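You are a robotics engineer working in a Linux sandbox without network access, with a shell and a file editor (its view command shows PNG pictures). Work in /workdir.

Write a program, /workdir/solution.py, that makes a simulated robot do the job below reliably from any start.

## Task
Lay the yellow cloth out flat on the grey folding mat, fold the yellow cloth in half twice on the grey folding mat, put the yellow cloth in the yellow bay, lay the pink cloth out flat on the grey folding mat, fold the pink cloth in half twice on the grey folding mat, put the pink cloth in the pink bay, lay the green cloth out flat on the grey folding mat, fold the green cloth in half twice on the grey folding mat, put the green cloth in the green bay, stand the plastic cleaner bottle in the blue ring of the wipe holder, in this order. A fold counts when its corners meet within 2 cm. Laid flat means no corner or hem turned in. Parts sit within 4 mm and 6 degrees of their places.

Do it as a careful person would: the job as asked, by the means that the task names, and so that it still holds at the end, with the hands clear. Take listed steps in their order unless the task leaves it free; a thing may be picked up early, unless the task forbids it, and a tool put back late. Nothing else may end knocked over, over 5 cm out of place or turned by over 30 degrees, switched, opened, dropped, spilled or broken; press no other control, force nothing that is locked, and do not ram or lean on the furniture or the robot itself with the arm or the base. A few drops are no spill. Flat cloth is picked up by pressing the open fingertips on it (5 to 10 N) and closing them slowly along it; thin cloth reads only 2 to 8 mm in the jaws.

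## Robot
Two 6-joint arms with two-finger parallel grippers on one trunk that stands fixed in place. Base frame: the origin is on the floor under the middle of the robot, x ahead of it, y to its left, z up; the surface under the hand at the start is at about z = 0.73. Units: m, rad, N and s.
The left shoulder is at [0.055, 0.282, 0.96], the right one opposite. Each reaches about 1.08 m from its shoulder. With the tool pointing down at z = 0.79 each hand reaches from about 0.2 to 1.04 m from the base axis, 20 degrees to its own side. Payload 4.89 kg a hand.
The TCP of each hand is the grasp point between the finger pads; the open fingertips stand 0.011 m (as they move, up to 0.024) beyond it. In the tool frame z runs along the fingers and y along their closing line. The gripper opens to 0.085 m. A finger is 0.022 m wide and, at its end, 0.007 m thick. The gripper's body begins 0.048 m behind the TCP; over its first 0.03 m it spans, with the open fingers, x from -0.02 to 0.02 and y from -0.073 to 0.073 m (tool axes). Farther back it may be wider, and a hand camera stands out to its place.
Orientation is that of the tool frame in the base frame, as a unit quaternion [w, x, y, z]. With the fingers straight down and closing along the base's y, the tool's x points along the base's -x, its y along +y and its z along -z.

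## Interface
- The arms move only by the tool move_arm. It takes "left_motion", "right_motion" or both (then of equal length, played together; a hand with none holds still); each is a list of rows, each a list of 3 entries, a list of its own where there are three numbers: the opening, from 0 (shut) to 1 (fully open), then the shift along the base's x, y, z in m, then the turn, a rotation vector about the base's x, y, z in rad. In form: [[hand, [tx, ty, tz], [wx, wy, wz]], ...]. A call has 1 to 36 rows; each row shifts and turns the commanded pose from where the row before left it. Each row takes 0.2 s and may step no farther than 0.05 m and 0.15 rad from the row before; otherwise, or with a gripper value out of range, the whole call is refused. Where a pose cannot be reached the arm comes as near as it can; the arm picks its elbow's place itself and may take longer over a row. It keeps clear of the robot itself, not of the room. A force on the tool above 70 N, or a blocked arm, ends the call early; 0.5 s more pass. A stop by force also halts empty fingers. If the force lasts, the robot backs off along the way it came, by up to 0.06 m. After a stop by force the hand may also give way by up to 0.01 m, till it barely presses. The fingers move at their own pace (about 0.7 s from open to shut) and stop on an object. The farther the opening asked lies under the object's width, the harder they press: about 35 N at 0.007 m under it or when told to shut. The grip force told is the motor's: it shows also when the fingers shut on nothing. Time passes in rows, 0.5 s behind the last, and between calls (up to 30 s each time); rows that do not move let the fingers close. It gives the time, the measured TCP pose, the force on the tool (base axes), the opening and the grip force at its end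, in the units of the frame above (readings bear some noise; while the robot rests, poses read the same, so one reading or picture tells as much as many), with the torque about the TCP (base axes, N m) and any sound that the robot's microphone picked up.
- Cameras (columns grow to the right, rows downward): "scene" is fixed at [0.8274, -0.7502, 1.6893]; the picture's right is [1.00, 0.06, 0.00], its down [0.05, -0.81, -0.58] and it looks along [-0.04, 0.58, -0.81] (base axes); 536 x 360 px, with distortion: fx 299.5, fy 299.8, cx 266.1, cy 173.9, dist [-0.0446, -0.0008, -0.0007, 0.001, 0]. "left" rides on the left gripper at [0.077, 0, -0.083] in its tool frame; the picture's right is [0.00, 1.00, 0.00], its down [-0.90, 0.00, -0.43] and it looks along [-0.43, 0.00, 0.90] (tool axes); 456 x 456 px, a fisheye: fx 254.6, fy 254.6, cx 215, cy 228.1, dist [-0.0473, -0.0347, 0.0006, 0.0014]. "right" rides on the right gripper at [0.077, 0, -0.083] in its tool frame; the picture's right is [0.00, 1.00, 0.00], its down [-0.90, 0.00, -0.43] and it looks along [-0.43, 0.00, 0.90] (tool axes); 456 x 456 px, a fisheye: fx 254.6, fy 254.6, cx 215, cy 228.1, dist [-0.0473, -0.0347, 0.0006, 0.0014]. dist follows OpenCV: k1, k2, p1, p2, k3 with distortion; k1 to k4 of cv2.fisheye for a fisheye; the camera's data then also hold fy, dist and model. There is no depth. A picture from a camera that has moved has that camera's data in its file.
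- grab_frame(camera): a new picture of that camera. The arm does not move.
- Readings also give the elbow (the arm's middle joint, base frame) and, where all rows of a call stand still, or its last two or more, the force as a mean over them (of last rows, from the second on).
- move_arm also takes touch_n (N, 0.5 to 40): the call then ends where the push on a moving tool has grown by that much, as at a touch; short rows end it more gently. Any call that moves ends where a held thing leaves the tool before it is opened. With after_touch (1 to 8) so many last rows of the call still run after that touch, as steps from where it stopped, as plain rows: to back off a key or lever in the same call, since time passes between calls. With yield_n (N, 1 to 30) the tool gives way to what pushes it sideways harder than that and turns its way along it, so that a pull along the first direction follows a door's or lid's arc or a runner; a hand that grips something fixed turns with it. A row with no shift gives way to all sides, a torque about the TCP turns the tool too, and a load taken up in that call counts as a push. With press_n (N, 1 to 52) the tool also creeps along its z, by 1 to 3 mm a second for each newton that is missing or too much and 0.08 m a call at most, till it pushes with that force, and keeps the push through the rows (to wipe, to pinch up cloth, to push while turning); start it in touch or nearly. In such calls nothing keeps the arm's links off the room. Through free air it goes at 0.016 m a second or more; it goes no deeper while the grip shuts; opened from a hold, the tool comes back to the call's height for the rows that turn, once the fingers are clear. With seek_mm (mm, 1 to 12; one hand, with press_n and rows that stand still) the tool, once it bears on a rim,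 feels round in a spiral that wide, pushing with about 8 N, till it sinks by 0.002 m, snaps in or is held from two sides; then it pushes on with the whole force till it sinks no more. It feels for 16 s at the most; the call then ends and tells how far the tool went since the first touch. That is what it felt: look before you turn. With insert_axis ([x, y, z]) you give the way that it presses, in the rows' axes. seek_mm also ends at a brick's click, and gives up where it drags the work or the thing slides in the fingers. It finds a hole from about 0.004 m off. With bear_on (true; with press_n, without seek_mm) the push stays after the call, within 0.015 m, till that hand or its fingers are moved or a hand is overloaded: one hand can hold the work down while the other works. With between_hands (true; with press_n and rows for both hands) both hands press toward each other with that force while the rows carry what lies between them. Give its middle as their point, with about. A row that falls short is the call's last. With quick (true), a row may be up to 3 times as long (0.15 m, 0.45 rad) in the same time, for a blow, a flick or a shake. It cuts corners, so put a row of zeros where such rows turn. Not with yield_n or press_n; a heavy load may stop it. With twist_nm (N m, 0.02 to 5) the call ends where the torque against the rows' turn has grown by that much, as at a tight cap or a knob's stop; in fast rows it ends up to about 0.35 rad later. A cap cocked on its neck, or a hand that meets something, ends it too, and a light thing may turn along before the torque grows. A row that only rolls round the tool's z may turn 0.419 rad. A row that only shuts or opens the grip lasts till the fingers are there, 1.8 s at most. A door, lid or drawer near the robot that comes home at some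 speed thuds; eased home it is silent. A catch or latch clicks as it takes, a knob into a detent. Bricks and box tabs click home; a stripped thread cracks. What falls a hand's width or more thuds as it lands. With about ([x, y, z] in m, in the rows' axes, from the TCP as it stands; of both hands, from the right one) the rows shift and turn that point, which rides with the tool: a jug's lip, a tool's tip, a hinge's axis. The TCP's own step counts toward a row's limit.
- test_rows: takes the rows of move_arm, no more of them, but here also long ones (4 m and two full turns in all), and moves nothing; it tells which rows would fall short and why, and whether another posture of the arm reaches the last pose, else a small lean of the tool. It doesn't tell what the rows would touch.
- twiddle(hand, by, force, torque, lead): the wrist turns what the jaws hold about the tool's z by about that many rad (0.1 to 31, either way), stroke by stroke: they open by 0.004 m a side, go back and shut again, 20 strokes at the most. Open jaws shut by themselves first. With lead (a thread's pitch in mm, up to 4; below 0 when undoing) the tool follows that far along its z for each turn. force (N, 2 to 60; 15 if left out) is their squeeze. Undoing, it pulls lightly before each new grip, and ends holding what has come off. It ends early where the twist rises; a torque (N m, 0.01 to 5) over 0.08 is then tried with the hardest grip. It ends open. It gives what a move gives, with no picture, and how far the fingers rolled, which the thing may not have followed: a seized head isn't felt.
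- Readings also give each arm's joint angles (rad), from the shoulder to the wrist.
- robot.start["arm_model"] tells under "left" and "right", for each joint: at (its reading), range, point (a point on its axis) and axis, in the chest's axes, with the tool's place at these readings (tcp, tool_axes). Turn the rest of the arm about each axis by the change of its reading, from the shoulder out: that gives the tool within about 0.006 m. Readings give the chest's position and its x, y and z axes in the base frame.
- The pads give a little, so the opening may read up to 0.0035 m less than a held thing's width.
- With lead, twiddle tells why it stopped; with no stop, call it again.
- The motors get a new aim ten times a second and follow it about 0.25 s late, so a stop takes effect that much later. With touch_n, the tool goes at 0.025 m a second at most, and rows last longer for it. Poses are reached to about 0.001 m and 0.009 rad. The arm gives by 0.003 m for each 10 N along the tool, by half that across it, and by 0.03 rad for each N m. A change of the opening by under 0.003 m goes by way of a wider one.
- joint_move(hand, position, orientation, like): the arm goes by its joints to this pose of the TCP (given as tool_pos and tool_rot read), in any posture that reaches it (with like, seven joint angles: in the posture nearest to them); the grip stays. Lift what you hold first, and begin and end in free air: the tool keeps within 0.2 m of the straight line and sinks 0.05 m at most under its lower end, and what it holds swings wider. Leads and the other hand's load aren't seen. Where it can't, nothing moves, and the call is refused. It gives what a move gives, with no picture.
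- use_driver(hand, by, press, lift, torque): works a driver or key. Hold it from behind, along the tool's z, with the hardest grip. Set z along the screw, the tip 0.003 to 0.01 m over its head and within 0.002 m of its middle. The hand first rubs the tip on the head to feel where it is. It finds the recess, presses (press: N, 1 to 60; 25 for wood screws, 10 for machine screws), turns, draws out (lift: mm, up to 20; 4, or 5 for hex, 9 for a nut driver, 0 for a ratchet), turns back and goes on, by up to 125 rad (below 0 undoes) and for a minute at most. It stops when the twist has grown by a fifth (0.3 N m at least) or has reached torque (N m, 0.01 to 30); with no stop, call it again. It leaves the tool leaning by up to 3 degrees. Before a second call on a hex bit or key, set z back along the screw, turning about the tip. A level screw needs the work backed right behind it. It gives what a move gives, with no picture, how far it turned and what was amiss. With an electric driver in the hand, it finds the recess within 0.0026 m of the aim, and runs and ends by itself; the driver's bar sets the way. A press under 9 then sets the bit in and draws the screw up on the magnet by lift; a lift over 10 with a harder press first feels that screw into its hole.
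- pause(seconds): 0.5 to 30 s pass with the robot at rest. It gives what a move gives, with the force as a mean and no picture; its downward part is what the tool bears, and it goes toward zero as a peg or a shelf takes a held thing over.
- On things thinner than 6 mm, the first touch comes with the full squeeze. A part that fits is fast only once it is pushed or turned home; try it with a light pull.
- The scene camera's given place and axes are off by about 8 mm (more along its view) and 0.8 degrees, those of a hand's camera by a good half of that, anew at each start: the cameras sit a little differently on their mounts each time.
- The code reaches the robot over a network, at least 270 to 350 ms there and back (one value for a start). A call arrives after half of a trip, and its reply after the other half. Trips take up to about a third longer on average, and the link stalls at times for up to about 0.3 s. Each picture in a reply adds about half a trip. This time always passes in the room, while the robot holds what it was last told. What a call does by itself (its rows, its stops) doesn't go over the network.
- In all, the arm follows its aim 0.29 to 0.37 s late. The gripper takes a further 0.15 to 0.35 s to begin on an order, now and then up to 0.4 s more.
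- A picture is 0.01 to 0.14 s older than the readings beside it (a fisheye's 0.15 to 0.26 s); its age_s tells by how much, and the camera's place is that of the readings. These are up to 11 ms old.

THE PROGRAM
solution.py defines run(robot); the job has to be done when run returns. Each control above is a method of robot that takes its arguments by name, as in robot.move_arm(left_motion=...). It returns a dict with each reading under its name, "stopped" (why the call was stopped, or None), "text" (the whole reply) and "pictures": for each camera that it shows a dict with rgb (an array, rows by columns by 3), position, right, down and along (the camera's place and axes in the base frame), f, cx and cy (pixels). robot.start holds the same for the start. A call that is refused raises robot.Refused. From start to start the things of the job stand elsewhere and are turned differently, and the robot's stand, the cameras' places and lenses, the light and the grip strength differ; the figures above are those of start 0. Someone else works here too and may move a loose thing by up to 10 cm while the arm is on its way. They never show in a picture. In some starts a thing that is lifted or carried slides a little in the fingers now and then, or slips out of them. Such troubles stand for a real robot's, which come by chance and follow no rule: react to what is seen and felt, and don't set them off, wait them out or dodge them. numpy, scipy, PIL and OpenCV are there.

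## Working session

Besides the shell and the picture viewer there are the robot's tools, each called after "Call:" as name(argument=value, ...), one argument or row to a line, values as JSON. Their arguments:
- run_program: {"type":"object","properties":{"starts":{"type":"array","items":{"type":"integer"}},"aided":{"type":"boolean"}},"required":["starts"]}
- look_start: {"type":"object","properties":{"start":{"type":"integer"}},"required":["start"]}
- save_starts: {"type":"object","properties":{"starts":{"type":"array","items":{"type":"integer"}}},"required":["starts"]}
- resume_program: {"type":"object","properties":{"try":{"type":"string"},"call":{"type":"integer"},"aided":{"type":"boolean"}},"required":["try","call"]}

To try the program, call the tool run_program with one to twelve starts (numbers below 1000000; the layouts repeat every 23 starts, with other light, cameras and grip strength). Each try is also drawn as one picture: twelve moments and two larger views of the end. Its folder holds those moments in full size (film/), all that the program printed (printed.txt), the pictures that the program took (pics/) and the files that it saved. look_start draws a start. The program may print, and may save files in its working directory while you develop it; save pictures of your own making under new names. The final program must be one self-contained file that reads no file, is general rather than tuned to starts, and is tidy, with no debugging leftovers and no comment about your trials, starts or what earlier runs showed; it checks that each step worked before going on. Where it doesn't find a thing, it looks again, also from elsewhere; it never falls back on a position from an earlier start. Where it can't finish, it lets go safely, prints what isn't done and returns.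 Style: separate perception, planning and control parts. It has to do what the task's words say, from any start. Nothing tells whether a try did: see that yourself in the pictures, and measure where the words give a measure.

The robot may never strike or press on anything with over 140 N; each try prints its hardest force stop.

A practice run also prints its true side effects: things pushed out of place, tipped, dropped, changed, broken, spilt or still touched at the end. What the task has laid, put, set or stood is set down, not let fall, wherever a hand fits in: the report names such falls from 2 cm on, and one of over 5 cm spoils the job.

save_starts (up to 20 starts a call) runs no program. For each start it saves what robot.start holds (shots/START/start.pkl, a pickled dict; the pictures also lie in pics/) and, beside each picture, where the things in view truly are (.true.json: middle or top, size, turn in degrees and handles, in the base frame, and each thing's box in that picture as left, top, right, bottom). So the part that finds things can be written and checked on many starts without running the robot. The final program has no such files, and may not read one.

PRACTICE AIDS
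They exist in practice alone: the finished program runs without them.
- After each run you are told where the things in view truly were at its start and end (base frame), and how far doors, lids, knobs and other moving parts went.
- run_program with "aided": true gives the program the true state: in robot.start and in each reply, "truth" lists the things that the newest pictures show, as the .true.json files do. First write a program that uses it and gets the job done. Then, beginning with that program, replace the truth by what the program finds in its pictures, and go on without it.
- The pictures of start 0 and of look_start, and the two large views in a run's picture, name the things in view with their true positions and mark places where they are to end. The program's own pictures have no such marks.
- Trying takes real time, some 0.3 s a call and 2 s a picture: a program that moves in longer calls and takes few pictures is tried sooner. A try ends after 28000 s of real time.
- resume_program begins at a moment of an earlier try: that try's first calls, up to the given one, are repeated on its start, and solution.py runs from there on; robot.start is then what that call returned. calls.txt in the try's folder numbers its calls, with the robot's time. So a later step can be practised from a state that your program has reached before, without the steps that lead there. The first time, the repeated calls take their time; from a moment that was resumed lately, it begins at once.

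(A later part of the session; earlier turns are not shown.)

```bash
cd /workdir; cat src/2_perception.py
```

```text
# ======================================================================================
# Perception
# ======================================================================================

# Hue, its tolerance (degrees) and the least saturation of each colour.
COLOURS = {"yellow": (47, 17, 0.38), "pink": (338, 24, 0.2), "green": (138, 35, 0.24),
           "blue": (212, 22, 0.4), "orange": (14, 14, 0.55)}


class View:
    """One picture with its camera model; mount is the camera's shift and turn in its own axes."""

    def __init__(self, camera, picture, mount=np.zeros(6)):
        self.camera = camera
        self.rgb = np.asarray(picture["rgb"])
        self.fisheye = picture.get("model") == "fisheye"
        self.focal = np.array([picture["f"], picture.get("fy", picture["f"])])
        self.centre = np.array([picture["cx"], picture["cy"]])
        self.dist = np.array(picture.get("dist", np.zeros(5)), float)
        self.given_place = np.array(picture["position"], float)
        self.given_axes = Rotation.from_matrix([picture["right"], picture["down"], picture["along"]]).as_matrix()
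        self.correct(mount)

    def correct(self, mount):
        self.place = self.given_place + mount[:3] @ self.given_axes
        self.axes = Rotation.from_rotvec(mount[3:]).as_matrix().T @ self.given_axes

    def project(self, points):
        x, y, z = np.moveaxis((np.asarray(points, float) - self.place) @ self.axes.T, -1, 0)
        k = self.dist
        if self.fisheye:
            r = np.maximum(np.hypot(x, y), 1e-9)
            angle = np.arctan2(r, z)
            t = np.minimum(angle, 1.25) ** 2
            scale = angle * (1 + t * (k[0] + t * (k[1] + t * (k[2] + t * k[3])))) / r
            u, v = x * scale, y * scale
        else:
            x, y = x / np.maximum(z, 1e-3), y / np.maximum(z, 1e-3)
            t = np.minimum(x * x + y * y, 2.5)
            scale = 1 + t * (k[0] + t * (k[1] + t * k[4]))
            u = x * scale + 2 * k[2] * x * y + k[3] * (t + 2 * x * x)
            v = y * scale + k[2] * (t + 2 * y * y) + 2 * k[3] * x * y
        return np.stack([u, v], -1) * self.focal + self.centre

    def rays(self, pixels):
        pixels = np.asarray(pixels, float).reshape(-1, 1, 2)
        matrix = np.array([[self.focal[0], 0, self.centre[0]], [0, self.focal[1], self.centre[1]], [0, 0, 1]])
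        undistort = cv2.fisheye.undistortPoints if self.fisheye else cv2.undistortPoints
        flat = undistort(pixels, matrix, self.dist)[:, 0]
        return unit(np.c_[flat, np.ones(len(flat))] @ self.axes)

    def on_plane(self, pixels, z):
        rays = self.rays(pixels)
        return (self.place + rays * ((z - self.place[2]) / rays[:, 2])[:, None])[:, :2]


class Grid:
    """A top view of part of the table: rows run along -x, columns along -y."""

    def __init__(self, centre, half, step):
        half = np.broadcast_to(half, 2)
        self.step = step
        self.corner = np.asarray(centre[:2], float) + half
        self.shape = tuple(int(round(2 * h / step)) for h in half)

    def xy(self, pixels):
        return self.corner - np.asarray(pixels, float)[..., ::-1] * self.step

    def pixels(self, xy):
        return ((self.corner - np.asarray(xy, float)) / self.step)[..., ::-1]

    def warp(self, view, z, cell=8):
        """The picture as it would look from above if all that it shows lay at height z."""
        rows, cols = (n // cell + 3 for n in self.shape)
        xy = self.xy(np.moveaxis(np.indices((rows, cols))[::-1], 0, -1) * cell - (cell + 1) / 2)
        coarse = view.project(np.dstack([xy, np.full((rows, cols), z)])).astype(np.float32)
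        fine = cv2.resize(coarse, None, fx=cell, fy=cell)[cell:cell + self.shape[0], cell:cell + self.shape[1]]
        return cv2.remap(view.rgb, np.ascontiguousarray(fine), None, cv2.INTER_LINEAR).astype(np.float32)

    def fill(self, mask, square, value, margin=0.0):
        reach = square.side / 2 + margin
        corners = [square.point(a * reach, b * reach) for a, b in ((1, 1), (1, -1), (-1, -1), (-1, 1))]
        cv2.fillPoly(mask, [np.round(self.pixels(corners)).astype(np.int32)], value)


def sample(image, pixels):
    return cv2.remap(image, np.asarray(pixels, np.float32), None, cv2.INTER_LINEAR)


def balanced(image):
    """The picture with the colour cast of its greys taken out, scaled to 0..1."""
    few = image[::5, ::5].reshape(-1, 3).astype(np.float32)
    grey = few[(few.min(1) > 40) & (few.max(1) < 245) & (np.ptp(few, axis=1) < 0.2 * few.max(1))]
    gain = 1 / np.median(grey / grey.mean(1, keepdims=True), axis=0) if len(grey) > 50 else np.ones(3)
    return (image * (gain / 255).astype(np.float32)).astype(np.float32)


def colour_mask(image, colour):
    """Where a balanced picture has this colour; a blurred border is cut halfway."""
    hue, tolerance, saturation = COLOURS[colour]
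    h, s, v = cv2.split(cv2.cvtColor(cv2.GaussianBlur(image, (0, 0), 0.8), cv2.COLOR_RGB2HSV))
    loose = (np.abs(wrap(h - hue, 360)) < tolerance) & (v > 0.07)
    core = loose & (s > saturation)
    if core.sum() < 20:
        return core.astype(np.uint8)
    chroma = s * v
    mask = loose & ((chroma > 0.5 * np.median(chroma[core])) | (s > 0.8 * np.median(s[core])))
    return mask.astype(np.uint8) & cv2.dilate(core.astype(np.uint8), np.ones((5, 5)))


def blobs(mask):
    """The outer contours of a mask, the largest first."""
    return sorted(cv2.findContours(mask, cv2.RETR_EXTERNAL, cv2.CHAIN_APPROX_NONE)[0],
                  key=cv2.contourArea, reverse=True)


def area_of(polygon):
    return cross(polygon, np.roll(polygon, -1, 0)).sum() / 2


def outline_of(mask, grid):
    """The border of the largest blob: smoothed, counterclockwise, a point each millimetre."""
    found = blobs(mask)
    if not found or cv2.contourArea(found[0]) * grid.step ** 2 < 0.002:
        return None
    points = grid.xy(found[0][:, 0])
    points = sum(w * np.roll(points, k, 0) for k, w in zip(range(-2, 3), (1, 2, 3, 2, 1))) / 9
    points = points if area_of(points) > 0 else points[::-1]
    closed = np.vstack([points, points[:1]])
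    run = np.r_[0, np.cumsum(norm(np.diff(closed, axis=0)))]
    even = np.linspace(0, run[-1], int(run[-1] / 0.001), endpoint=False)
    points = np.c_[np.interp(even, run, closed[:, 0]), np.interp(even, run, closed[:, 1])]
    along = unit(np.roll(points, -2, 0) - np.roll(points, 2, 0))
    return points + 0.5 * grid.step * np.c_[along[:, 1], -along[:, 0]]


def fit_line(points):
    """A point on the line through the points, and its direction from the first toward the last."""
    x, y, px, py = cv2.fitLine((points * 1000).astype(np.float32), cv2.DIST_HUBER, 1.0, 0.01, 0.01).ravel()
    direction = np.array([x, y], float)
    return np.array([px, py], float) / 1000, direction * (1 if direction @ (points[-1] - points[0]) > 0 else -1)


def meet(line, other):
    (p, d), (q, e) = line, other
    return p + d * cross(q - p, e) / (cross(d, e) or 1e-9)


def triangulate(places, rays):
    """The point nearest to all the rays, and its greatest distance from one of them."""
    across = [np.eye(3) - np.outer(ray, ray) for ray in rays]
    point = np.linalg.lstsq(sum(across), sum(m @ p for m, p in zip(across, places)), rcond=None)[0]
    return point, max(norm(m @ (point - p)) for m, p in zip(across, places))


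# ---------------------------------------------------------------- the mat and the cameras

def find_mat(view):
    """The large plain light square on the table, roughly."""
    grid = Grid(TABLE_MIDDLE, TABLE_HALF, 0.003)
    top = cv2.GaussianBlur(grid.warp(view, TABLE_Z), (0, 0), 0.8)
    grey = top.mean(2)
    plain = np.ptp(top, axis=2) < 0.22 * grey
    best, best_fill = None, 0.85
    for level in range(70, 220, 15):
        mask = cv2.morphologyEx((plain & (grey > level)).astype(np.uint8), cv2.MORPH_OPEN, np.ones((9, 9)))
        for contour in blobs(mask):
            box = grid.xy(cv2.boxPoints(cv2.minAreaRect(contour)))
            sides = norm(box[1:3] - box[:2])
            fill = cv2.contourArea(contour) * grid.step ** 2 / max(sides.max(), 1e-3) ** 2
            if 1.05 * CLOTH_SIDE < sides.min() and sides.max() < 1.8 * CLOTH_SIDE and fill > best_fill:
                best = Square(box.mean(0), wrap(bearing(box[1] - box[0]), np.pi / 2), sides.mean(), MAT_Z)
                best_fill = fill
    return best


def mat_edge_pixels(view, mat, span):
    """Pixels where the light mat meets the dark table, and the number of the side that each lies on."""
    grey = view.rgb.astype(np.float32).mean(2)
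    chroma = np.ptp(view.rgb, axis=2).astype(np.float32)
    across = np.arange(-span, span, 0.0005)
    pixels, sides = [], []
    for side, normal in enumerate(mat.normals()):
        feet = mat.centre + mat.side * (normal / 2 + np.outer(np.linspace(-0.46, 0.46, 24), perp(normal)))
        xy = feet[:, None] + across[:, None] * normal
        scan = view.project(np.dstack([xy, np.full(xy.shape[:2], mat.z)]))
        level, tint = sample(grey, scan), sample(chroma, scan)
        drop = -cv2.Sobel(cv2.GaussianBlur(level, (13, 1), 2.0), cv2.CV_32F, 1, 0, ksize=1)
        for i, j in enumerate(drop.argmax(1)):
            if not 9 <= j < len(across) - 9:
                continue
            inner, outer = level[i, j - 9], level[i, j + 9]
            if 0.25 * inner < outer < 0.75 * inner and tint[i, j - 9:j + 9].max() < 0.22 * inner:
                before, peak, after = drop[i, j - 1:j + 2]
                shift = 0.5 * (before - after) / min(before - 2 * peak + after, -1e-6)
                pixels.append(scan[i, j] + shift * (scan[i, j + 1] - scan[i, j]))
                sides.append(side)
    return np.reshape(pixels, (-1, 2)), np.array(sides, int)


def calibrate(views, mat):
    """Fits the mat (at its known height) and the hand cameras' mounts to the mat's edges in the views."""
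    guess = np.r_[mat.centre, mat.yaw, mat.side, np.zeros(12)]
    doubt = np.r_[np.ones(4), ([0.004] * 3 + [0.007] * 3) * 2]

    def apply(x):
        mounts = {"left": x[4:10], "right": x[10:]}
        for view in views:
            view.correct(mounts[view.camera])
        return Square(x[:2], x[2], x[3], mat.z), mounts

    def misfit(x, edges):
        square = apply(x)[0]
        parts = [(x - guess) / doubt]
        for view, (pixels, sides) in zip(views, edges):
            if len(sides):
                out = ((view.on_plane(pixels, mat.z) - square.centre) * square.normals()[sides]).sum(1)
                parts.append((out - square.side / 2) / 0.001)
        return np.concatenate(parts)

    x = guess
    for span in (0.024, 0.009):
        square = apply(x)[0]
        edges = [mat_edge_pixels(view, square, span) for view in views]
        x = least_squares(misfit, x, args=(edges,), loss="cauchy", f_scale=100 * span, x_scale=0.003, max_nfev=15).x
    return apply(x)


def find_brink(views, mat):
    """How far the table reaches in front of the mat's middle: there its tint gives way to the floor's."""
    out = mat.side / 2 + np.arange(0.006, 0.12, 0.001)
    xy = np.array([[mat.point(-ahead, left) for ahead in out] for left in np.linspace(-0.4, 0.4, 30) * mat.side])
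    change = np.zeros(len(out) - 8)
    for view in views:
        colour = sample(view.rgb.astype(np.float32), view.project(np.dstack([xy, np.full(xy.shape[:2], TABLE_Z)])))
        seen, warmth = colour.min(2) > 15, np.log((colour[..., 0] + 1) / (colour[..., 2] + 1))
        change += np.median(np.where(seen[:, 8:] & seen[:, :-8], warmth[:, 8:] - warmth[:, :-8], 0), axis=0)
    return out[4 + np.convolve(np.abs(change), np.ones(7), "same").argmax()]


# ---------------------------------------------------------------- cloth

@dataclass
class Tip:
    """A point where a cloth's outline turns sharply outward."""
    xy: np.ndarray
    legs: np.ndarray        # the directions in which the outline leaves it
    angle: float            # between the legs
    straight: float         # how far both legs run straight
    height: float = 0.0     # above the surface

    @property
    def outward(self):
        return -unit(self.legs.sum(0))

    @property
    def cornerness(self):
        """0..1: how much it looks like a real corner of the cloth lying flat."""
        square = bell(self.angle - np.pi / 2, 0.3)
        return square * min(self.straight / 0.04, 1) * (0.3 + 0.7 * bell(max(self.height, 0), 0.012))


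def find_tips(outline):
    ahead, behind = np.roll(outline, -10, 0) - outline, outline - np.roll(outline, 10, 0)
    turn = wrap(bearing(ahead) - bearing(behind))
    peaks = (turn > 0.5) & (turn >= np.max([np.roll(turn, k) for k in range(-9, 10)], axis=0))
    tips = []
    for i in np.flatnonzero(peaks):
        lines, straight = [], []
        for way in (1, -1):
            leg = outline[(i + way * np.arange(4, 70)) % len(outline)]
            point, direction = fit_line(leg[:19])
            strays = np.abs(cross(leg - point, direction)) > 0.001 + 0.08 * norm(leg - leg[0])
            lines.append((point, direction))
            straight.append(0.001 * (4 + np.argmax(np.r_[strays, True])))
        legs = np.array([direction for _, direction in lines])
        apex = meet(*lines)
        sharp = norm(apex - outline[i]) < 0.0045
        tips.append(Tip(apex if sharp else outline[i], legs, np.arccos(np.clip(legs[0] @ legs[1], -1, 1)),
                        min(straight) * (1 if sharp else 0.4)))
    return tips


def pair_tips(views, tip_sets, z):
    """The tips that both views show, placed in space."""
    matches = []
    for (i, a), (j, b) in product(*map(enumerate, tip_sets)):
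        if norm(a.xy - b.xy) < 0.04 and a.outward @ b.outward > 0.6:
            rays = [unit(at(tip.xy, z) - view.place) for tip, view in zip((a, b), views)]
            point, miss = triangulate([view.place for view in views], rays)
            if miss < 0.003 and -0.007 < point[2] - z < 0.05:
                matches.append((miss + 0.1 * abs(point[2] - z), i, j, point))
    tips, used = [], set()
    for _, i, j, point in sorted(matches, key=lambda match: match[0]):
        if not used & {(0, i), (1, j)}:
            used |= {(0, i), (1, j)}
            a, b = tip_sets[0][i], tip_sets[1][j]
            angle = max(a.angle, b.angle, key=lambda value: abs(value - np.pi / 2))
            tips.append(Tip(point[:2], unit(a.legs + b.legs), (a.angle + b.angle + angle) / 3,
                            (a.straight + b.straight) / 2, point[2] - z))
    return tips


@dataclass
class Quad:
    """Four straight sides fitted to an outline."""
    corners: np.ndarray     # counterclockwise
    gaps: np.ndarray        # from each corner to the outline
    stray: float            # the outline's greatest distance from the sides

    @property
    def centre(self):
        return self.corners.mean(0)

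    @property
    def sides(self):
        return norm(np.roll(self.corners, -1, 0) - self.corners)

    @property
    def middles(self):
        return (np.roll(self.corners, -1, 0) + self.corners) / 2

    @property
    def normals(self):
        along = unit(np.roll(self.corners, -1, 0) - self.corners)
        return np.c_[along[:, 1], -along[:, 0]]

    @property
    def skew(self):
        return np.abs((self.normals * np.roll(self.normals, 1, 0)).sum(1)).max()


def fit_quad(outline):
    box = cv2.boxPoints(cv2.minAreaRect((outline * 1000).astype(np.float32))).astype(float) / 1000
    quad = Quad(box if area_of(box) > 0 else box[::-1], np.zeros(4), 0.0)
    for _ in range(2):
        lines = []
        nearest = (outline @ quad.normals.T - (quad.middles * quad.normals).sum(1)).argmax(1)
        for k in range(4):
            along = (outline - quad.middles[k]) @ perp(quad.normals[k])
            points = outline[(nearest == k) & (np.abs(along) < 0.42 * quad.sides[k])]
            lines.append(fit_line(points) if len(points) > 20 else (quad.middles[k], perp(quad.normals[k])))
        quad.corners = np.array([meet(lines[k - 1], lines[k]) for k in range(4)])
    quad.gaps = norm(outline[:, None] - quad.corners).min(0)
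    quad.stray = np.abs((outline @ quad.normals.T - (quad.middles * quad.normals).sum(1)).max(1)).max()
    return quad


@dataclass
class Cloth:
    """A cloth as seen from above."""
    outline: np.ndarray
    tips: list
    shade: np.ndarray       # the shadow beside each point of the outline: hardly any where a hem lies flat
    others: np.ndarray      # points of the other cloths nearby

    def __post_init__(self):
        self.area = area_of(self.outline)
        moments = cv2.moments((self.outline * 1000).astype(np.float32))
        self.centre = np.array([moments["m10"], moments["m01"]]) / moments["m00"] / 1000
        self.quad = fit_quad(self.outline)
        for corner in self.hem_crossings():
            if not any(tip.cornerness > 0.6 and norm(tip.xy - corner.xy) < 0.012 for tip in self.tips):
                self.tips = [tip for tip in self.tips if norm(tip.xy - corner.xy) > 0.035] + [corner]

    def hem_crossings(self):
        """The points where two long straight hems would meet squarely, though the corner itself may be ragged."""
        corners = self.quad.corners
        for k, corner in enumerate(corners):
            legs = unit(corners[[k - 1, k - 3]] - corner)
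            probes = corner + np.linspace(0.04, 0.13, 8)[:, None, None] * legs
            stray = norm(probes[..., None, :] - self.outline).min(-1).max()
            if self.quad.gaps[k] < 0.022 and stray < 0.006 and abs(legs[0] @ legs[1]) < 0.28:
                yield Tip(corner, legs, np.arccos(legs[0] @ legs[1]), 0.03)

    def index(self, xy):
        return int(norm(self.outline - xy).argmin())

    def border_point(self, xy):
        return self.outline[self.index(xy)]

    def border(self, a, b):
        """The numbers of the outline's points from a to b, the shorter way round."""
        first, count = self.index(a), len(self.outline)
        span = (self.index(b) - first + count // 2) % count - count // 2
        return (first + np.arange(0, span + np.sign(span + 0.5), np.sign(span + 0.5)).astype(int)) % count

    def run(self, tip, way):
        """The outline from a tip on (way: 1 or -1), as far as it goes without a bend."""
        points = self.outline[(self.index(tip.xy) + way * np.arange(int(1000 * CLOTH_SIDE))) % len(self.outline)]
        course = bearing(points[14:] - points[:-14])[3:]
        bends = np.abs(wrap(course - course[6])) > 0.33
        return points[:10 + np.argmax(np.r_[bends, True])]

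    def room(self, xy):
        """How far a point is from the other cloths."""
        return norm(self.others - xy).min() if len(self.others) else 1.0


def edge_shade(views, outline, z):
    """How much darker the surface is right beside each point of an outline than a little farther out."""
    along = unit(np.roll(outline, -4, 0) - np.roll(outline, 4, 0))
    out = np.c_[along[:, 1], -along[:, 0]]
    xy = outline[:, None] + np.arange(0.001, 0.018, 0.001)[:, None] * out[:, None]
    shades, facing = [], []
    for view in views:
        level = sample(view.rgb.max(2).astype(np.float32), view.project(np.dstack([xy, np.full(xy.shape[:2], z)])))
        level = cv2.GaussianBlur(level, (1, 13), 0, sigmaY=3)
        shades.append(1 - level[:, :6].min(1) / np.maximum(level[:, 11:].mean(1), 1))
        facing.append(((view.place[:2] - outline) * out).sum(1))
    return np.clip(np.where(facing[0] > facing[1], *shades), 0, 0.4)


def cloth_mask(top, colour, grid, bay):
    """Where a top view has this colour, less the narrow frame of the bay that has it too."""
    mask = cv2.morphologyEx(colour_mask(top, colour), cv2.MORPH_CLOSE, np.ones((3, 3)))
    away = np.ones(grid.shape, np.uint8)
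    grid.fill(away, bay, 0, HOLDER_WALL)
    if (mask > away).any():
        width = int(1.7 * BAY_FRAME / grid.step) | 1
        away |= cv2.morphologyEx(mask, cv2.MORPH_OPEN, np.ones((width, width)))
    return mask & away


def find_cloth(views, colour, grid, z, bays):
    """The cloth of this colour in two views."""
    tops = [balanced(grid.warp(view, z + CLOTH_THICKNESS)) for view in views]
    masks = [cloth_mask(top, colour, grid, bays[colour]) for top in tops]
    both = outline_of(masks[0] & masks[1], grid)
    if both is None:
        return None
    tips = pair_tips(views, [find_tips(outline_of(mask, grid)) for mask in masks], z + CLOTH_THICKNESS)
    for tip in find_tips(both):
        if all(norm(tip.xy - known.xy) > 0.015 for known in tips):
            tips.append(replace(tip, straight=0.5 * tip.straight, height=0.01))
    others = np.zeros((0, 2))
    for other in set(CLOTHS) - {colour}:
        mask = colour_mask(np.ascontiguousarray(tops[0][::4, ::4]), other)
        points = grid.xy(4 * np.argwhere(cv2.morphologyEx(mask, cv2.MORPH_OPEN, np.ones((3, 3))))[:, ::-1])
        others = np.vstack([others, points[bays[other].outside(points) > HOLDER_WALL]])
    return Cloth(both, tips, edge_shade(views, both, z), others)


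def spot_cloth(views, colour, bay):
    """The middle of the largest patch of this colour on the table in any of the views."""
    grid = Grid(TABLE_MIDDLE, TABLE_HALF, 0.004)
    patches = []
    for view in views:
        mask = cloth_mask(balanced(grid.warp(view, TABLE_Z + 0.01)), colour, grid, bay)
        patches += blobs(cv2.morphologyEx(mask, cv2.MORPH_OPEN, np.ones((5, 5))))[:1]
    patch = max(patches, key=cv2.contourArea, default=None)
    if patch is None or cv2.contourArea(patch) * grid.step ** 2 < 0.003:
        return None
    return grid.xy(patch[:, 0].mean(0))


def is_flat(cloth):
    """Whether all four hems lie out straight at their full length."""
    quad = cloth.quad
    return (quad.sides.min() > CLOTH_SIDE - 0.012 and quad.sides.max() < 1.1 * CLOTH_SIDE and quad.skew < 0.12
            and quad.gaps.max() < 0.008 and quad.stray < 0.009)


def find_flaws(cloth):
    """Where an outline falls short of the whole square: by how much, at which point of it, and the way out."""
    def square(x):
        return Square(x[:2], x[2], CLOTH_SIDE, MAT_Z)

    guess = [*cloth.quad.centre, bearing(cloth.quad.normals[0])]
    whole = square(least_squares(lambda x: square(x).outside(cloth.outline[::8]), guess, loss="cauchy", f_scale=0.0015).x)
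    flaws = []
    for normal, share in product(whole.normals(), (*np.linspace(-0.7, 0.7, 9), 1.0)):
        xy = whole.centre + CLOTH_SIDE / 2 * (normal + share * perp(normal))
        flaws.append((norm(cloth.outline - xy).min(), xy, unit(normal + (share == 1) * perp(normal))))
    return sorted(flaws, key=lambda flaw: -flaw[0])


def is_halved(cloth):
    """Whether the outline is that of the cloth folded once, with its layers on each other."""
    quad = cloth.quad
    excess = np.roll(quad.sides, -quad.sides.argmin()) - CLOTH_SIDE / np.array([2, 1, 2, 1])
    return (np.abs(excess).max() < 0.014 and excess[::2].max() < 0.0095 and quad.skew < 0.15
            and quad.gaps.max() < 0.014 and quad.stray < 0.011)


def is_quartered(cloth, crease, middle):
    """Whether the outline is that of the cloth folded twice, with its layers on each other.

    The last crease lies toward crease; the corner near middle is the cloth's middle, and may be round.
    """
    quad = cloth.quad
    depth, width = (np.ptp(cloth.outline @ normal) - CLOTH_SIDE / 2
                    for normal in np.roll(quad.normals, -np.argmax(quad.normals @ crease), 0)[:2])
    gaps = np.delete(quad.gaps, norm(quad.corners - middle).argmin())
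    log('QUART', depth, width, gaps, cloth.area / (CLOTH_SIDE / 2) ** 2, quad.skew)  #DBG
    return (-0.008 < depth < 0.014 and -0.008 < width < 0.017 and gaps.max() < 0.014 and quad.skew < 0.17
            and cloth.area > 0.9 * (CLOTH_SIDE / 2) ** 2)


def is_stowed(views, colour, bay):
    """Whether a folded cloth covers the middle of its bay and keeps within the walls."""
    grid = Grid(bay.centre, bay.side / 2 + 0.04, 0.001)
    masks = [colour_mask(balanced(grid.warp(view, bay.z + 0.004)), colour) for view in views]
    middle, within = np.zeros((2, *grid.shape), np.uint8)
    grid.fill(middle, bay, 1, -BAY_FRAME - 0.003)
    grid.fill(within, bay, 1, 0.004)
    covered, beyond = (masks[0] & masks[1] & middle).sum(), ((masks[0] & masks[1]) > within).sum()
    log('STOWED', covered * grid.step ** 2 / (CLOTH_SIDE / 2) ** 2, beyond * grid.step ** 2)  #DBG
    return covered * grid.step ** 2 > 0.86 * (CLOTH_SIDE / 2) ** 2 and beyond * grid.step ** 2 < 0.0002


# ---------------------------------------------------------------- the holder and the bottle

def find_bay(view, colour):
    """The square that a frame of this colour marks on the holder's floor."""
    grid = Grid(TABLE_MIDDLE, TABLE_HALF, 0.0015)
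    mask = colour_mask(balanced(grid.warp(view, HOLDER_FLOOR_Z)), colour)
    count, labels, boxes, _ = cv2.connectedComponentsWithStats(1 - mask, connectivity=4)
    for label in range(1, count):
        if 0.008 < boxes[label, cv2.CC_STAT_AREA] * grid.step ** 2 < 0.04:
            outline = outline_of((labels == label).astype(np.uint8), grid)
            quad = fit_quad(outline)
            if np.ptp(quad.sides) < 0.012 and quad.skew < 0.1 and quad.stray < 0.008:
                yaw = np.angle(np.exp(4j * bearing(quad.normals)).sum()) / 4
                return Square(quad.centre, yaw, quad.sides.mean() + 2 * BAY_FRAME, HOLDER_FLOOR_Z)
    return None


def coloured_blobs(view, colour):
    mask = colour_mask(balanced(view.rgb), colour)
    return [contour for contour in blobs(mask) if cv2.contourArea(contour) > 12]


@dataclass
class Ring:
    centre: np.ndarray
    radius: float           # outside
    top: float


def find_ring(views, near):
    """Fits an upright cylinder to the blue patch near a point, as all the views show it."""
    borders = []
    for view in views:
        for contour in coloured_blobs(view, "blue"):
            pixels = contour[:, 0].astype(float)
            xy = view.on_plane(pixels, HOLDER_FLOOR_Z + 0.02)
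            if 0.002 < abs(area_of(xy)) < 0.012 and norm(xy.mean(0) - near) < 0.3:
                borders.append((view, pixels + 0.5 * unit(pixels - pixels.mean(0)), xy.mean(0)))
                break
    if not borders:
        return None
    feet = np.vstack([view.on_plane(pixels, HOLDER_FLOOR_Z) for view, pixels, _ in borders])
    slopes = np.vstack([view.on_plane(pixels, HOLDER_FLOOR_Z + 1) for view, pixels, _ in borders]) - feet

    def misfit(x):
        rise = np.clip(((x[:2] - feet) * slopes).sum(1) / (slopes ** 2).sum(1), 0, x[3])
        return norm(feet + rise[:, None] * slopes - x[:2]) - x[2]

    fit = least_squares(misfit, [*borders[0][2], 0.035, 0.03], loss="soft_l1", f_scale=0.001)
    return Ring(fit.x[:2], fit.x[2], HOLDER_FLOOR_Z + fit.x[3]) if np.median(np.abs(fit.fun)) < 0.003 else None


def cap_sights(view):
    """The ray to each orange patch, and the angle that the patch spans."""
    for contour in coloured_blobs(view, "orange")[:8]:
        moments = cv2.moments(contour)
        middle = np.array([moments["m10"], moments["m01"]]) / moments["m00"]
        yield view.rays(middle)[0], np.sqrt(moments["m00"] + len(contour) / 2) / view.focal[0]


def shows_cap(view, cap):
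    """Whether the bottle's cap is still at this point."""
    distance = norm(cap - view.place)
    log('SHOWS', [(round(norm(view.place + distance * ray - cap), 4), round(width * distance, 4)) for ray, width in cap_sights(view)])  #DBG
    return any(norm(view.place + distance * ray - cap) < 0.01 and 0.018 < width * distance < 0.034
               for ray, width in cap_sights(view))


def find_cap(views):
    """The middle of the bottle's orange cap, from the two views that place it best."""
    sights = [(view, *sight) for view in views for sight in cap_sights(view)]
    best, least = None, np.inf
    for pair in combinations(sights, 2):
        (a, ray_a, _), (b, ray_b, _) = pair
        parallax = norm(np.cross(ray_a, ray_b))
        if a is b or parallax < 0.2:
            continue
        point, miss = triangulate([a.place, b.place], [ray_a, ray_b])
        widths = [width * (point - view.place) @ ray for view, ray, width in pair]
        on_table = (np.abs(point[:2] - TABLE_MIDDLE) < TABLE_HALF).all() and -0.01 < point[2] - TABLE_Z < 0.22
        if on_table and miss < 0.015 and 0.016 < min(widths) and max(widths) < 0.04:
            doubt = (miss + 0.004 * sum(norm(point - view.place) for view in (a, b))) / parallax
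            if doubt < least:
                best, least = point, doubt
    return best
```

```bash
cd /workdir; sed -n 1,360p src/3_planning.py
```

```text
# ======================================================================================
# Planning
# ======================================================================================

OPEN = 0.085
PRESS_FORCE = 9.0           # of the fingertips on the cloth, to pinch or to slide it
PINCH_GAP = 0.038           # fingers that start closer together often slide over the cloth
SHOULDER = {hand: np.array([0.06, 0.42 * SIDE[hand], 0.96]) for hand in HANDS}
UPPER_ARM, FOREARM, WRIST_OFFSET, WRIST_LINK, TOOL_LENGTH = 0.425, 0.392, 0.134, 0.1, 0.242
YAW_RANGE = 2.6             # how far a hand may be turned from its arm's heading
SHELF = np.array([0.775, 0.5])      # the arms stay out of the room beyond this x and y
BOTTLE_GRIP = 0.078         # how far over its foot the bottle is held
LEVEL = np.zeros(2)

# Balls that cover a hand with its camera: x, y, z in the tool frame, and the radius.
HAND_BALLS = np.array([[0, 0.018, 0, 0.02], [0, -0.018, 0, 0.02], [0, 0.048, -0.055, 0.025],
                       [0, -0.048, -0.055, 0.025], [0, 0, -0.1, 0.048], [0, 0, -0.16, 0.048],
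                       [0.072, 0, -0.1, 0.038], [-0.04, 0, -0.125, 0.038], [0, 0, -0.26, 0.062]])


def tip_length(gap):
    """How far the fingertips stand beyond the TCP."""
    return 0.024 - 0.013 * (gap / OPEN) ** 2.5


def lean_matrix(lean):
    return cv2.Rodrigues(np.array([lean[1], -lean[0], 0.0]))[0]


@dataclass
class Pose:
    """A hand pointing down, turned by yaw, its fingers then swung toward lean by |lean| rad.

    The fingers close across heading(yaw); the camera sits behind them, seen along that heading.
    """
    pos: np.ndarray
    yaw: float
    gap: float
    lean: np.ndarray

    @classmethod
    def measured(cls, position, quaternion, gap, near_yaw):
        axes = Rotation.from_quat(np.roll(quaternion, -1)).as_matrix()
        lean = unit(axes[:2, 2]) * np.arccos(np.clip(-axes[2, 2], -1, 1))
        yaw = bearing(-lean_matrix(lean).T @ axes[:, 0])
        return cls(np.array(position, float), near_yaw + wrap(yaw - near_yaw), gap, lean)

    @property
    def axes(self):
        c, s = heading(self.yaw)
        return lean_matrix(self.lean) @ np.array([[-c, -s, 0], [-s, c, 0], [0, 0, -1]])

    @property
    def axis(self):
        return -lean_matrix(self.lean)[:, 2]

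    @property
    def tip(self):
        return self.pos + tip_length(self.gap) * self.axis

    def moved(self, shift=0.0, gap=None):
        return replace(self, pos=self.pos + shift, gap=self.gap if gap is None else gap)

    def toward(self, goal, share):
        return Pose(self.pos + share * (goal.pos - self.pos), self.yaw + share * (goal.yaw - self.yaw),
                    goal.gap, self.lean + share * (goal.lean - self.lean))


def finger_dip(pose):
    """How far the lowest corner of a leaning hand's fingertips lies under their middle."""
    return 0.011 * abs(pose.axes[2, 0]) + (pose.gap / 2 + 0.007) * abs(pose.axes[2, 1])


def arm_heading(hand, point):
    out = point[:2] - SHOULDER[hand][:2]
    return bearing(out) + SIDE[hand] * np.arcsin(WRIST_OFFSET / max(norm(out), 0.14))


def wrist_points(hand, pose):
    """The three wrist joints, from the hand back to the forearm."""
    axis = pose.axis
    flange = pose.pos - TOOL_LENGTH * axis
    x, y = perp(heading(arm_heading(hand, flange)))
    middle = flange - WRIST_LINK * unit([-axis[2] * y, axis[2] * x, axis[0] * y - axis[1] * x])
    return flange, middle, middle + SIDE[hand] * WRIST_OFFSET * np.array([x, y, 0])


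def spare_reach(hand, pose):
    return UPPER_ARM + FOREARM - norm(wrist_points(hand, pose)[2] - SHOULDER[hand])


def arm_balls(hand, pose):
    """Balls that cover a hand, its wrist and its forearm."""
    flange, middle, wrist = wrist_points(hand, pose)
    span, back = norm(SHOULDER[hand] - wrist), unit(SHOULDER[hand] - wrist)
    cosine = min((FOREARM ** 2 + span ** 2 - UPPER_ARM ** 2) / (2 * FOREARM * span), 1)
    forearm = cosine * back + np.sqrt(1 - cosine ** 2) * unit(UP - back[2] * back)
    links = [flange, middle, (middle + wrist) / 2, wrist] + [wrist + s * forearm for s in (0.08, 0.16, 0.24)]
    return (np.vstack([pose.pos + HAND_BALLS[:, :3] @ pose.axes.T, links]),
            np.r_[HAND_BALLS[:, 3], np.full(len(links), 0.062)])


def reaching(hand, tip, yaw, gap, lean=LEVEL, way=None, spare=0.012):
    """The pose with the fingertips at tip, leaned further (toward way) as far as the reach needs."""
    way = heading(arm_heading(hand, tip)) if way is None else way
    for extra in np.arange(0, 1.0, 0.03):
        pose = Pose(tip, yaw, gap, lean + extra * way)
        pose = pose.moved(-tip_length(gap) * pose.axis)
        if spare_reach(hand, pose) >= spare:
            break
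    return pose


def awkwardness(poses):
    """How far the hands are turned from where their cameras point away from each other."""
    return sum(abs(pose.yaw + 0.6 * SIDE[hand]) for hand, pose in poses.items())


def steps(poses, stages, stride=0.045):
    """Both hands' poses, row by row, through the stages; a stage maps hands to their next poses."""
    for stage in stages:
        goal = {**poses, **stage}
        count = int(np.ceil(max(max(norm(goal[h].pos - poses[h].pos) / stride, 1,
                                    (abs(goal[h].yaw - poses[h].yaw) + norm(goal[h].lean - poses[h].lean)) / 0.145)
                                for h in HANDS)))
        for i in range(1, count + 1):
            yield {hand: poses[hand].toward(goal[hand], i / count) for hand in HANDS}
        poses = goal


def lay_track(hang, brush, last=0.003):
    """The fingertips' distance from their end and their height while they lay hanging cloth down.

    The track starts flat enough for the surface to brush the hem backward.
    """
    return [(hang + brush, hang + 0.02), (hang + brush - 0.07, hang - 0.03), (0.025, last + 0.017), (0.0, last)]


@dataclass
class Grip:
    """A pinch. Its directions are those at pick-up; they turn with the hand."""
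    xy: np.ndarray          # where the fingertips come down, midway between them
    ridge: np.ndarray       # along the pleat that they raise
    facing: np.ndarray      # what has to point forward when the cloth is laid
    inward: np.ndarray      # the step to a second try
    gap: float = PINCH_GAP
    stroke: np.ndarray = None       # draws the pleat flat on letting go
    lean: np.ndarray = field(default_factory=LEVEL.copy)
    drift: np.ndarray = None        # the hand's shift while the fingers shut
    peel: np.ndarray = None         # first slides the top layer this far, to bare the one under it
    least: float = 0.0              # the opening reads at least this much when all the layers are held
    firm: bool = False              # whether no layer may creep in the fingers


@dataclass
class Handling:
    """One go at a cloth. Approach, lift and lay are lists of stages."""
    grips: dict
    approach: list
    lift: list
    lay: list
    strokes: dict           # with which the hands flatten their pleats as they let go
    way: np.ndarray         # in which the cloth is laid
    stretch: float = 0.0    # how far two hands may part to pull the cloth taut before they lay it


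@dataclass
class Slide:
    """Both hands press on the cloth and one or both slide along the table, which leaves no pleat."""
    grips: dict
    approach: list
    goal: dict
    force: float
    after: "Progress"


@dataclass
class Progress:
    """What is known of a cloth beyond what the pictures show."""
    folds: int = None               # as last seen; None while it is neither flat nor neatly folded
    crease: np.ndarray = None       # the side on which the last fold has left its crease
    middle: np.ndarray = None       # where the second fold has left the cloth's middle
    held: list = field(default_factory=list)        # the points by which it was last laid
    missed: list = field(default_factory=list)      # where pinches have failed since
    stroked: list = field(default_factory=list)     # where it has been smoothed since
    towed: bool = False


class Planner:
    """Finds poses and paths that the arms can reach without meeting each other, the bottle or the shelf."""

    def __init__(self):
        self.mat = None
        self.brink = None
        self.bays = {}
        self.cap = None
        self.random = np.random.default_rng(0)

    # ------------------------------------------------------------ free motion

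    def clear(self, poses):
        balls = {hand: arm_balls(hand, pose) for hand, pose in poses.items()}
        for hand, (points, radii) in balls.items():
            pose = poses[hand]
            if spare_reach(hand, pose) < 0.002 or abs(pose.yaw - arm_heading(hand, pose.pos)) > YAW_RANGE:
                return False
            if (norm(np.maximum(SHELF - points[:, :2], 0)) < radii + 0.005).any():
                return False
            if self.cap is not None:
                over = np.maximum(points[:, 2] - self.cap[2], 0)
                if (np.hypot(norm(points[:, :2] - self.cap[:2]), over) < radii + 0.035).any():
                    return False
        if len(balls) < 2:
            return True
        (a, a_radii), (b, b_radii) = balls.values()
        return (norm(a[:, None] - b) - a_radii[:, None] - b_radii).min() > 0.012

    def passable(self, poses, stages):
        return all(self.clear(row) for row in list(steps(poses, stages))[:0:-2])

    def park(self, hand):
        return reaching(hand, np.array([0.6, 0.42 * SIDE[hand] - 0.04, TABLE_Z + 0.27]), 0.0, OPEN)

    def route(self, poses, goal):
        """Stages through free air to the goal, or None."""
        parked = {hand: self.park(hand) for hand in HANDS}
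        for via in ([], *([{hand: pose}] for hand, pose in goal.items()), [parked]):
            if self.passable(poses, via + [{**poses, **goal}]):
                return via + [{**poses, **goal}]
        return None

    def lookout(self, hand, xy, yaw=0.0, height=0.235):
        """A pose over a spot, drawn back toward the robot as far as it takes to be clear."""
        for back in np.arange(0, 0.3, 0.03):
            pose = reaching(hand, at(xy, TABLE_Z + height) - [back, 0, 0], yaw, OPEN)
            if self.clear({hand: pose}):
                break
        return pose

    def watch(self):
        """Both hands over the mat, where their cameras see all of it."""
        return {hand: self.lookout(hand, self.mat.centre + [0.01, 0.11 * SIDE[hand]]) for hand in HANDS}

    def calibration_poses(self):
        return [{hand: self.lookout(hand, self.mat.centre + [-0.06, apart * SIDE[hand]], yaw * SIDE[hand], height)
                 for hand in HANDS} for apart, yaw, height in ((0.16, 0.9, 0.26), (0.13, -0.9, 0.19))]

    def viewpoints(self, xy, hand=None):
        """A hand and two goals from which its camera sees a spot, with the other hand away."""
        hand = hand or ("left" if xy[1] > self.mat.centre[1] else "right")
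        middle = np.clip(xy, [0.6, -0.6], [0.92, SHELF[1] - 0.2])
        return hand, [{hand: self.lookout(hand, middle + [0, side * SIDE[hand]]), OTHER[hand]: self.park(OTHER[hand])}
                      for side in (0.07, -0.07)]

    # ------------------------------------------------------------ pinching and laying

    def inland(self, xy):
        """How far points lie from the table's front edge."""
        return (xy - self.mat.centre) @ heading(self.mat.yaw) + self.brink

    def off_holder(self, xy):
        """How far points lie outside the nearest bay; below zero in one."""
        return np.min([bay.outside(xy) for bay in self.bays.values()], axis=0)

    def floor(self, grip):
        """The height of the surface under a grip, or None where a finger would meet a wall or miss the table."""
        reach = grip.gap / 2 + 0.007
        points = np.array([grip.xy + a * 0.011 * grip.ridge + b * reach * perp(grip.ridge)
                           for a in (-1, 1) for b in np.linspace(-1, 1, 5)])
        outside = self.off_holder(points)
        if outside.min() > HOLDER_WALL + 0.004 and self.inland(points).min() > 0:
            return self.mat.z
        return HOLDER_FLOOR_Z if outside.max() < -0.003 else None

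    def pinch_poses(self, hand, grip):
        """The poses just over the cloth in which a hand can make this grip."""
        ahead, z = arm_heading(hand, grip.xy), self.floor(grip)
        for yaw in ahead + wrap(bearing(grip.ridge) + np.array([0, np.pi]) - ahead) if z else ():
            way = heading(ahead + wrap(yaw - ahead, np.pi))
            pose = reaching(hand, at(grip.xy, z + 0.003), yaw, grip.gap, grip.lean, way, spare=0.006)
            if norm(pose.lean - grip.lean) < 0.45 and self.clear({hand: pose}):
                yield pose.moved(finger_dip(pose) * UP)

    def choices(self, grips):
        """All the ways to pose the hands for these grips, the easiest first."""
        poses = product(*(self.pinch_poses(*item) for item in grips.items()))
        return sorted((dict(zip(grips, choice)) for choice in poses), key=awkwardness)

    def approach(self, poses, pinches):
        over = {hand: reaching(hand, pose.tip + 0.07 * UP, pose.yaw, pose.gap, pose.lean) for hand, pose in pinches.items()}
        stages = self.route(poses, {**{hand: self.park(hand) for hand in HANDS}, **over})
        return stages and stages + [{hand: pose.moved(0.01 * UP) for hand, pose in pinches.items()}, pinches]

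    def carry(self, poses, grips, end, way, track, z=None, tilt=0.0, stretch=0.0):
        """The go that lifts the cloth at these grips and lays it toward way along a track, or None.

        The point midway between the hands ends at end, and the hands then lean ahead by tilt.
        """
        z = self.mat.z if z is None else z
        middle = np.mean([grip.xy for grip in grips.values()], axis=0)
        over_holder = self.off_holder([middle, end]).min() < 0
        facing = sum(grip.facing for grip in grips.values())
        if len(grips) == 2:
            normal = perp(grips["left"].xy - middle)
            facing = normal * np.sign(normal @ facing)
        turn = wrap(bearing(way) - bearing(facing))
        spins = {hand: turn + wrap(bearing(way) - bearing(grip.facing) - turn) for hand, grip in grips.items()}

        def held(pinches, point, share=1.0, lean=LEVEL):
            stage = {}
            for hand, grip in grips.items():
                pose = reaching(hand, point + at(turned(grip.xy - middle, share * turn), 0),
                                pinches[hand].yaw + share * spins[hand], 0.0, turned(grip.lean, share * turn) + lean)
                stage[hand] = pose.moved(finger_dip(pose) * UP)
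            return stage

        for pinches in self.choices(grips):
            points = [at(end - back * way, z + height) for back, height in track]
            lay = [held(pinches, point, lean=-way * tilt * (1 - back / track[0][0])) for point, (back, _) in zip(points, track)]
            if not (self.clear(pinches) and all(self.clear(stage) for stage in lay)):
                continue
            raised = at(middle, points[0][2] if over_holder else min(z + 0.13, points[0][2]))
            shares = (0.0, 0.35, 0.7) if abs(turn) > 0.4 else (0.0,)
            lift = [held(pinches, raised + share * (points[0] - raised), share) for share in shares] + lay[:1]
            approach = self.approach(poses, pinches)
            if approach and self.passable(approach[-3], approach[-2:] + lift + lay[1:]):
                strokes = {hand: turned(grip.stroke, spins[hand]) for hand, grip in grips.items() if grip.stroke is not None}
                return Handling(grips, approach, lift, lay[1:], strokes, way, stretch)
        return None

    def slide(self, poses, grips, goals, turn, force, after):
        """The go that presses the fingertips on the cloth at these grips and slides them to the goals, or None."""
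        for presses in self.choices(grips):
            goal = {hand: reaching(hand, at(xy, presses[hand].tip[2]), presses[hand].yaw + turn, presses[hand].gap, spare=0.006)
                    for hand, xy in goals.items()}
            approach = self.clear(presses) and self.clear({**presses, **goal}) and self.approach(poses, presses)
            if approach:
                return Slide(grips, approach, goal, force, after)
        return None

    # ------------------------------------------------------------ laying flat

    def lanes(self):
        """The end and the direction of each line along which a cloth can be drawn out over the mat."""
        for slant, side in product((0.65, -0.65, 0.0), (1, -1)):
            way = side * heading(self.mat.yaw + np.pi / 2 + slant)
            middle = self.mat.point(-0.025, 0.005) if slant else self.mat.point(-0.05, 0.06)
            yield middle + 0.155 * way, way

    def trail(self, poses, grip, cloth):
        """One hand lifts the cloth and draws it out in a line, so that its corners show."""
        def cost(hand, end, way):
            crowded = min(cloth.room(end - back * way) for back in (0, 0.1, 0.2, 0.3, 0.36)) < 0.07
            far = max(norm(xy - SHOULDER[hand][:2]) for xy in (grip.xy, end, end - 0.37 * way))
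            return abs(wrap(bearing(way) - bearing(grip.facing))) / 2 + 5 * norm(end - 0.37 * way - grip.xy) + 5 * crowded + 8 * far

        for hand, (end, way) in sorted(product(HANDS, self.lanes()), key=lambda choice: cost(choice[0], *choice[1])):
            found = self.carry(poses, {hand: grip}, end, way, lay_track(0.32, 0.05))
```

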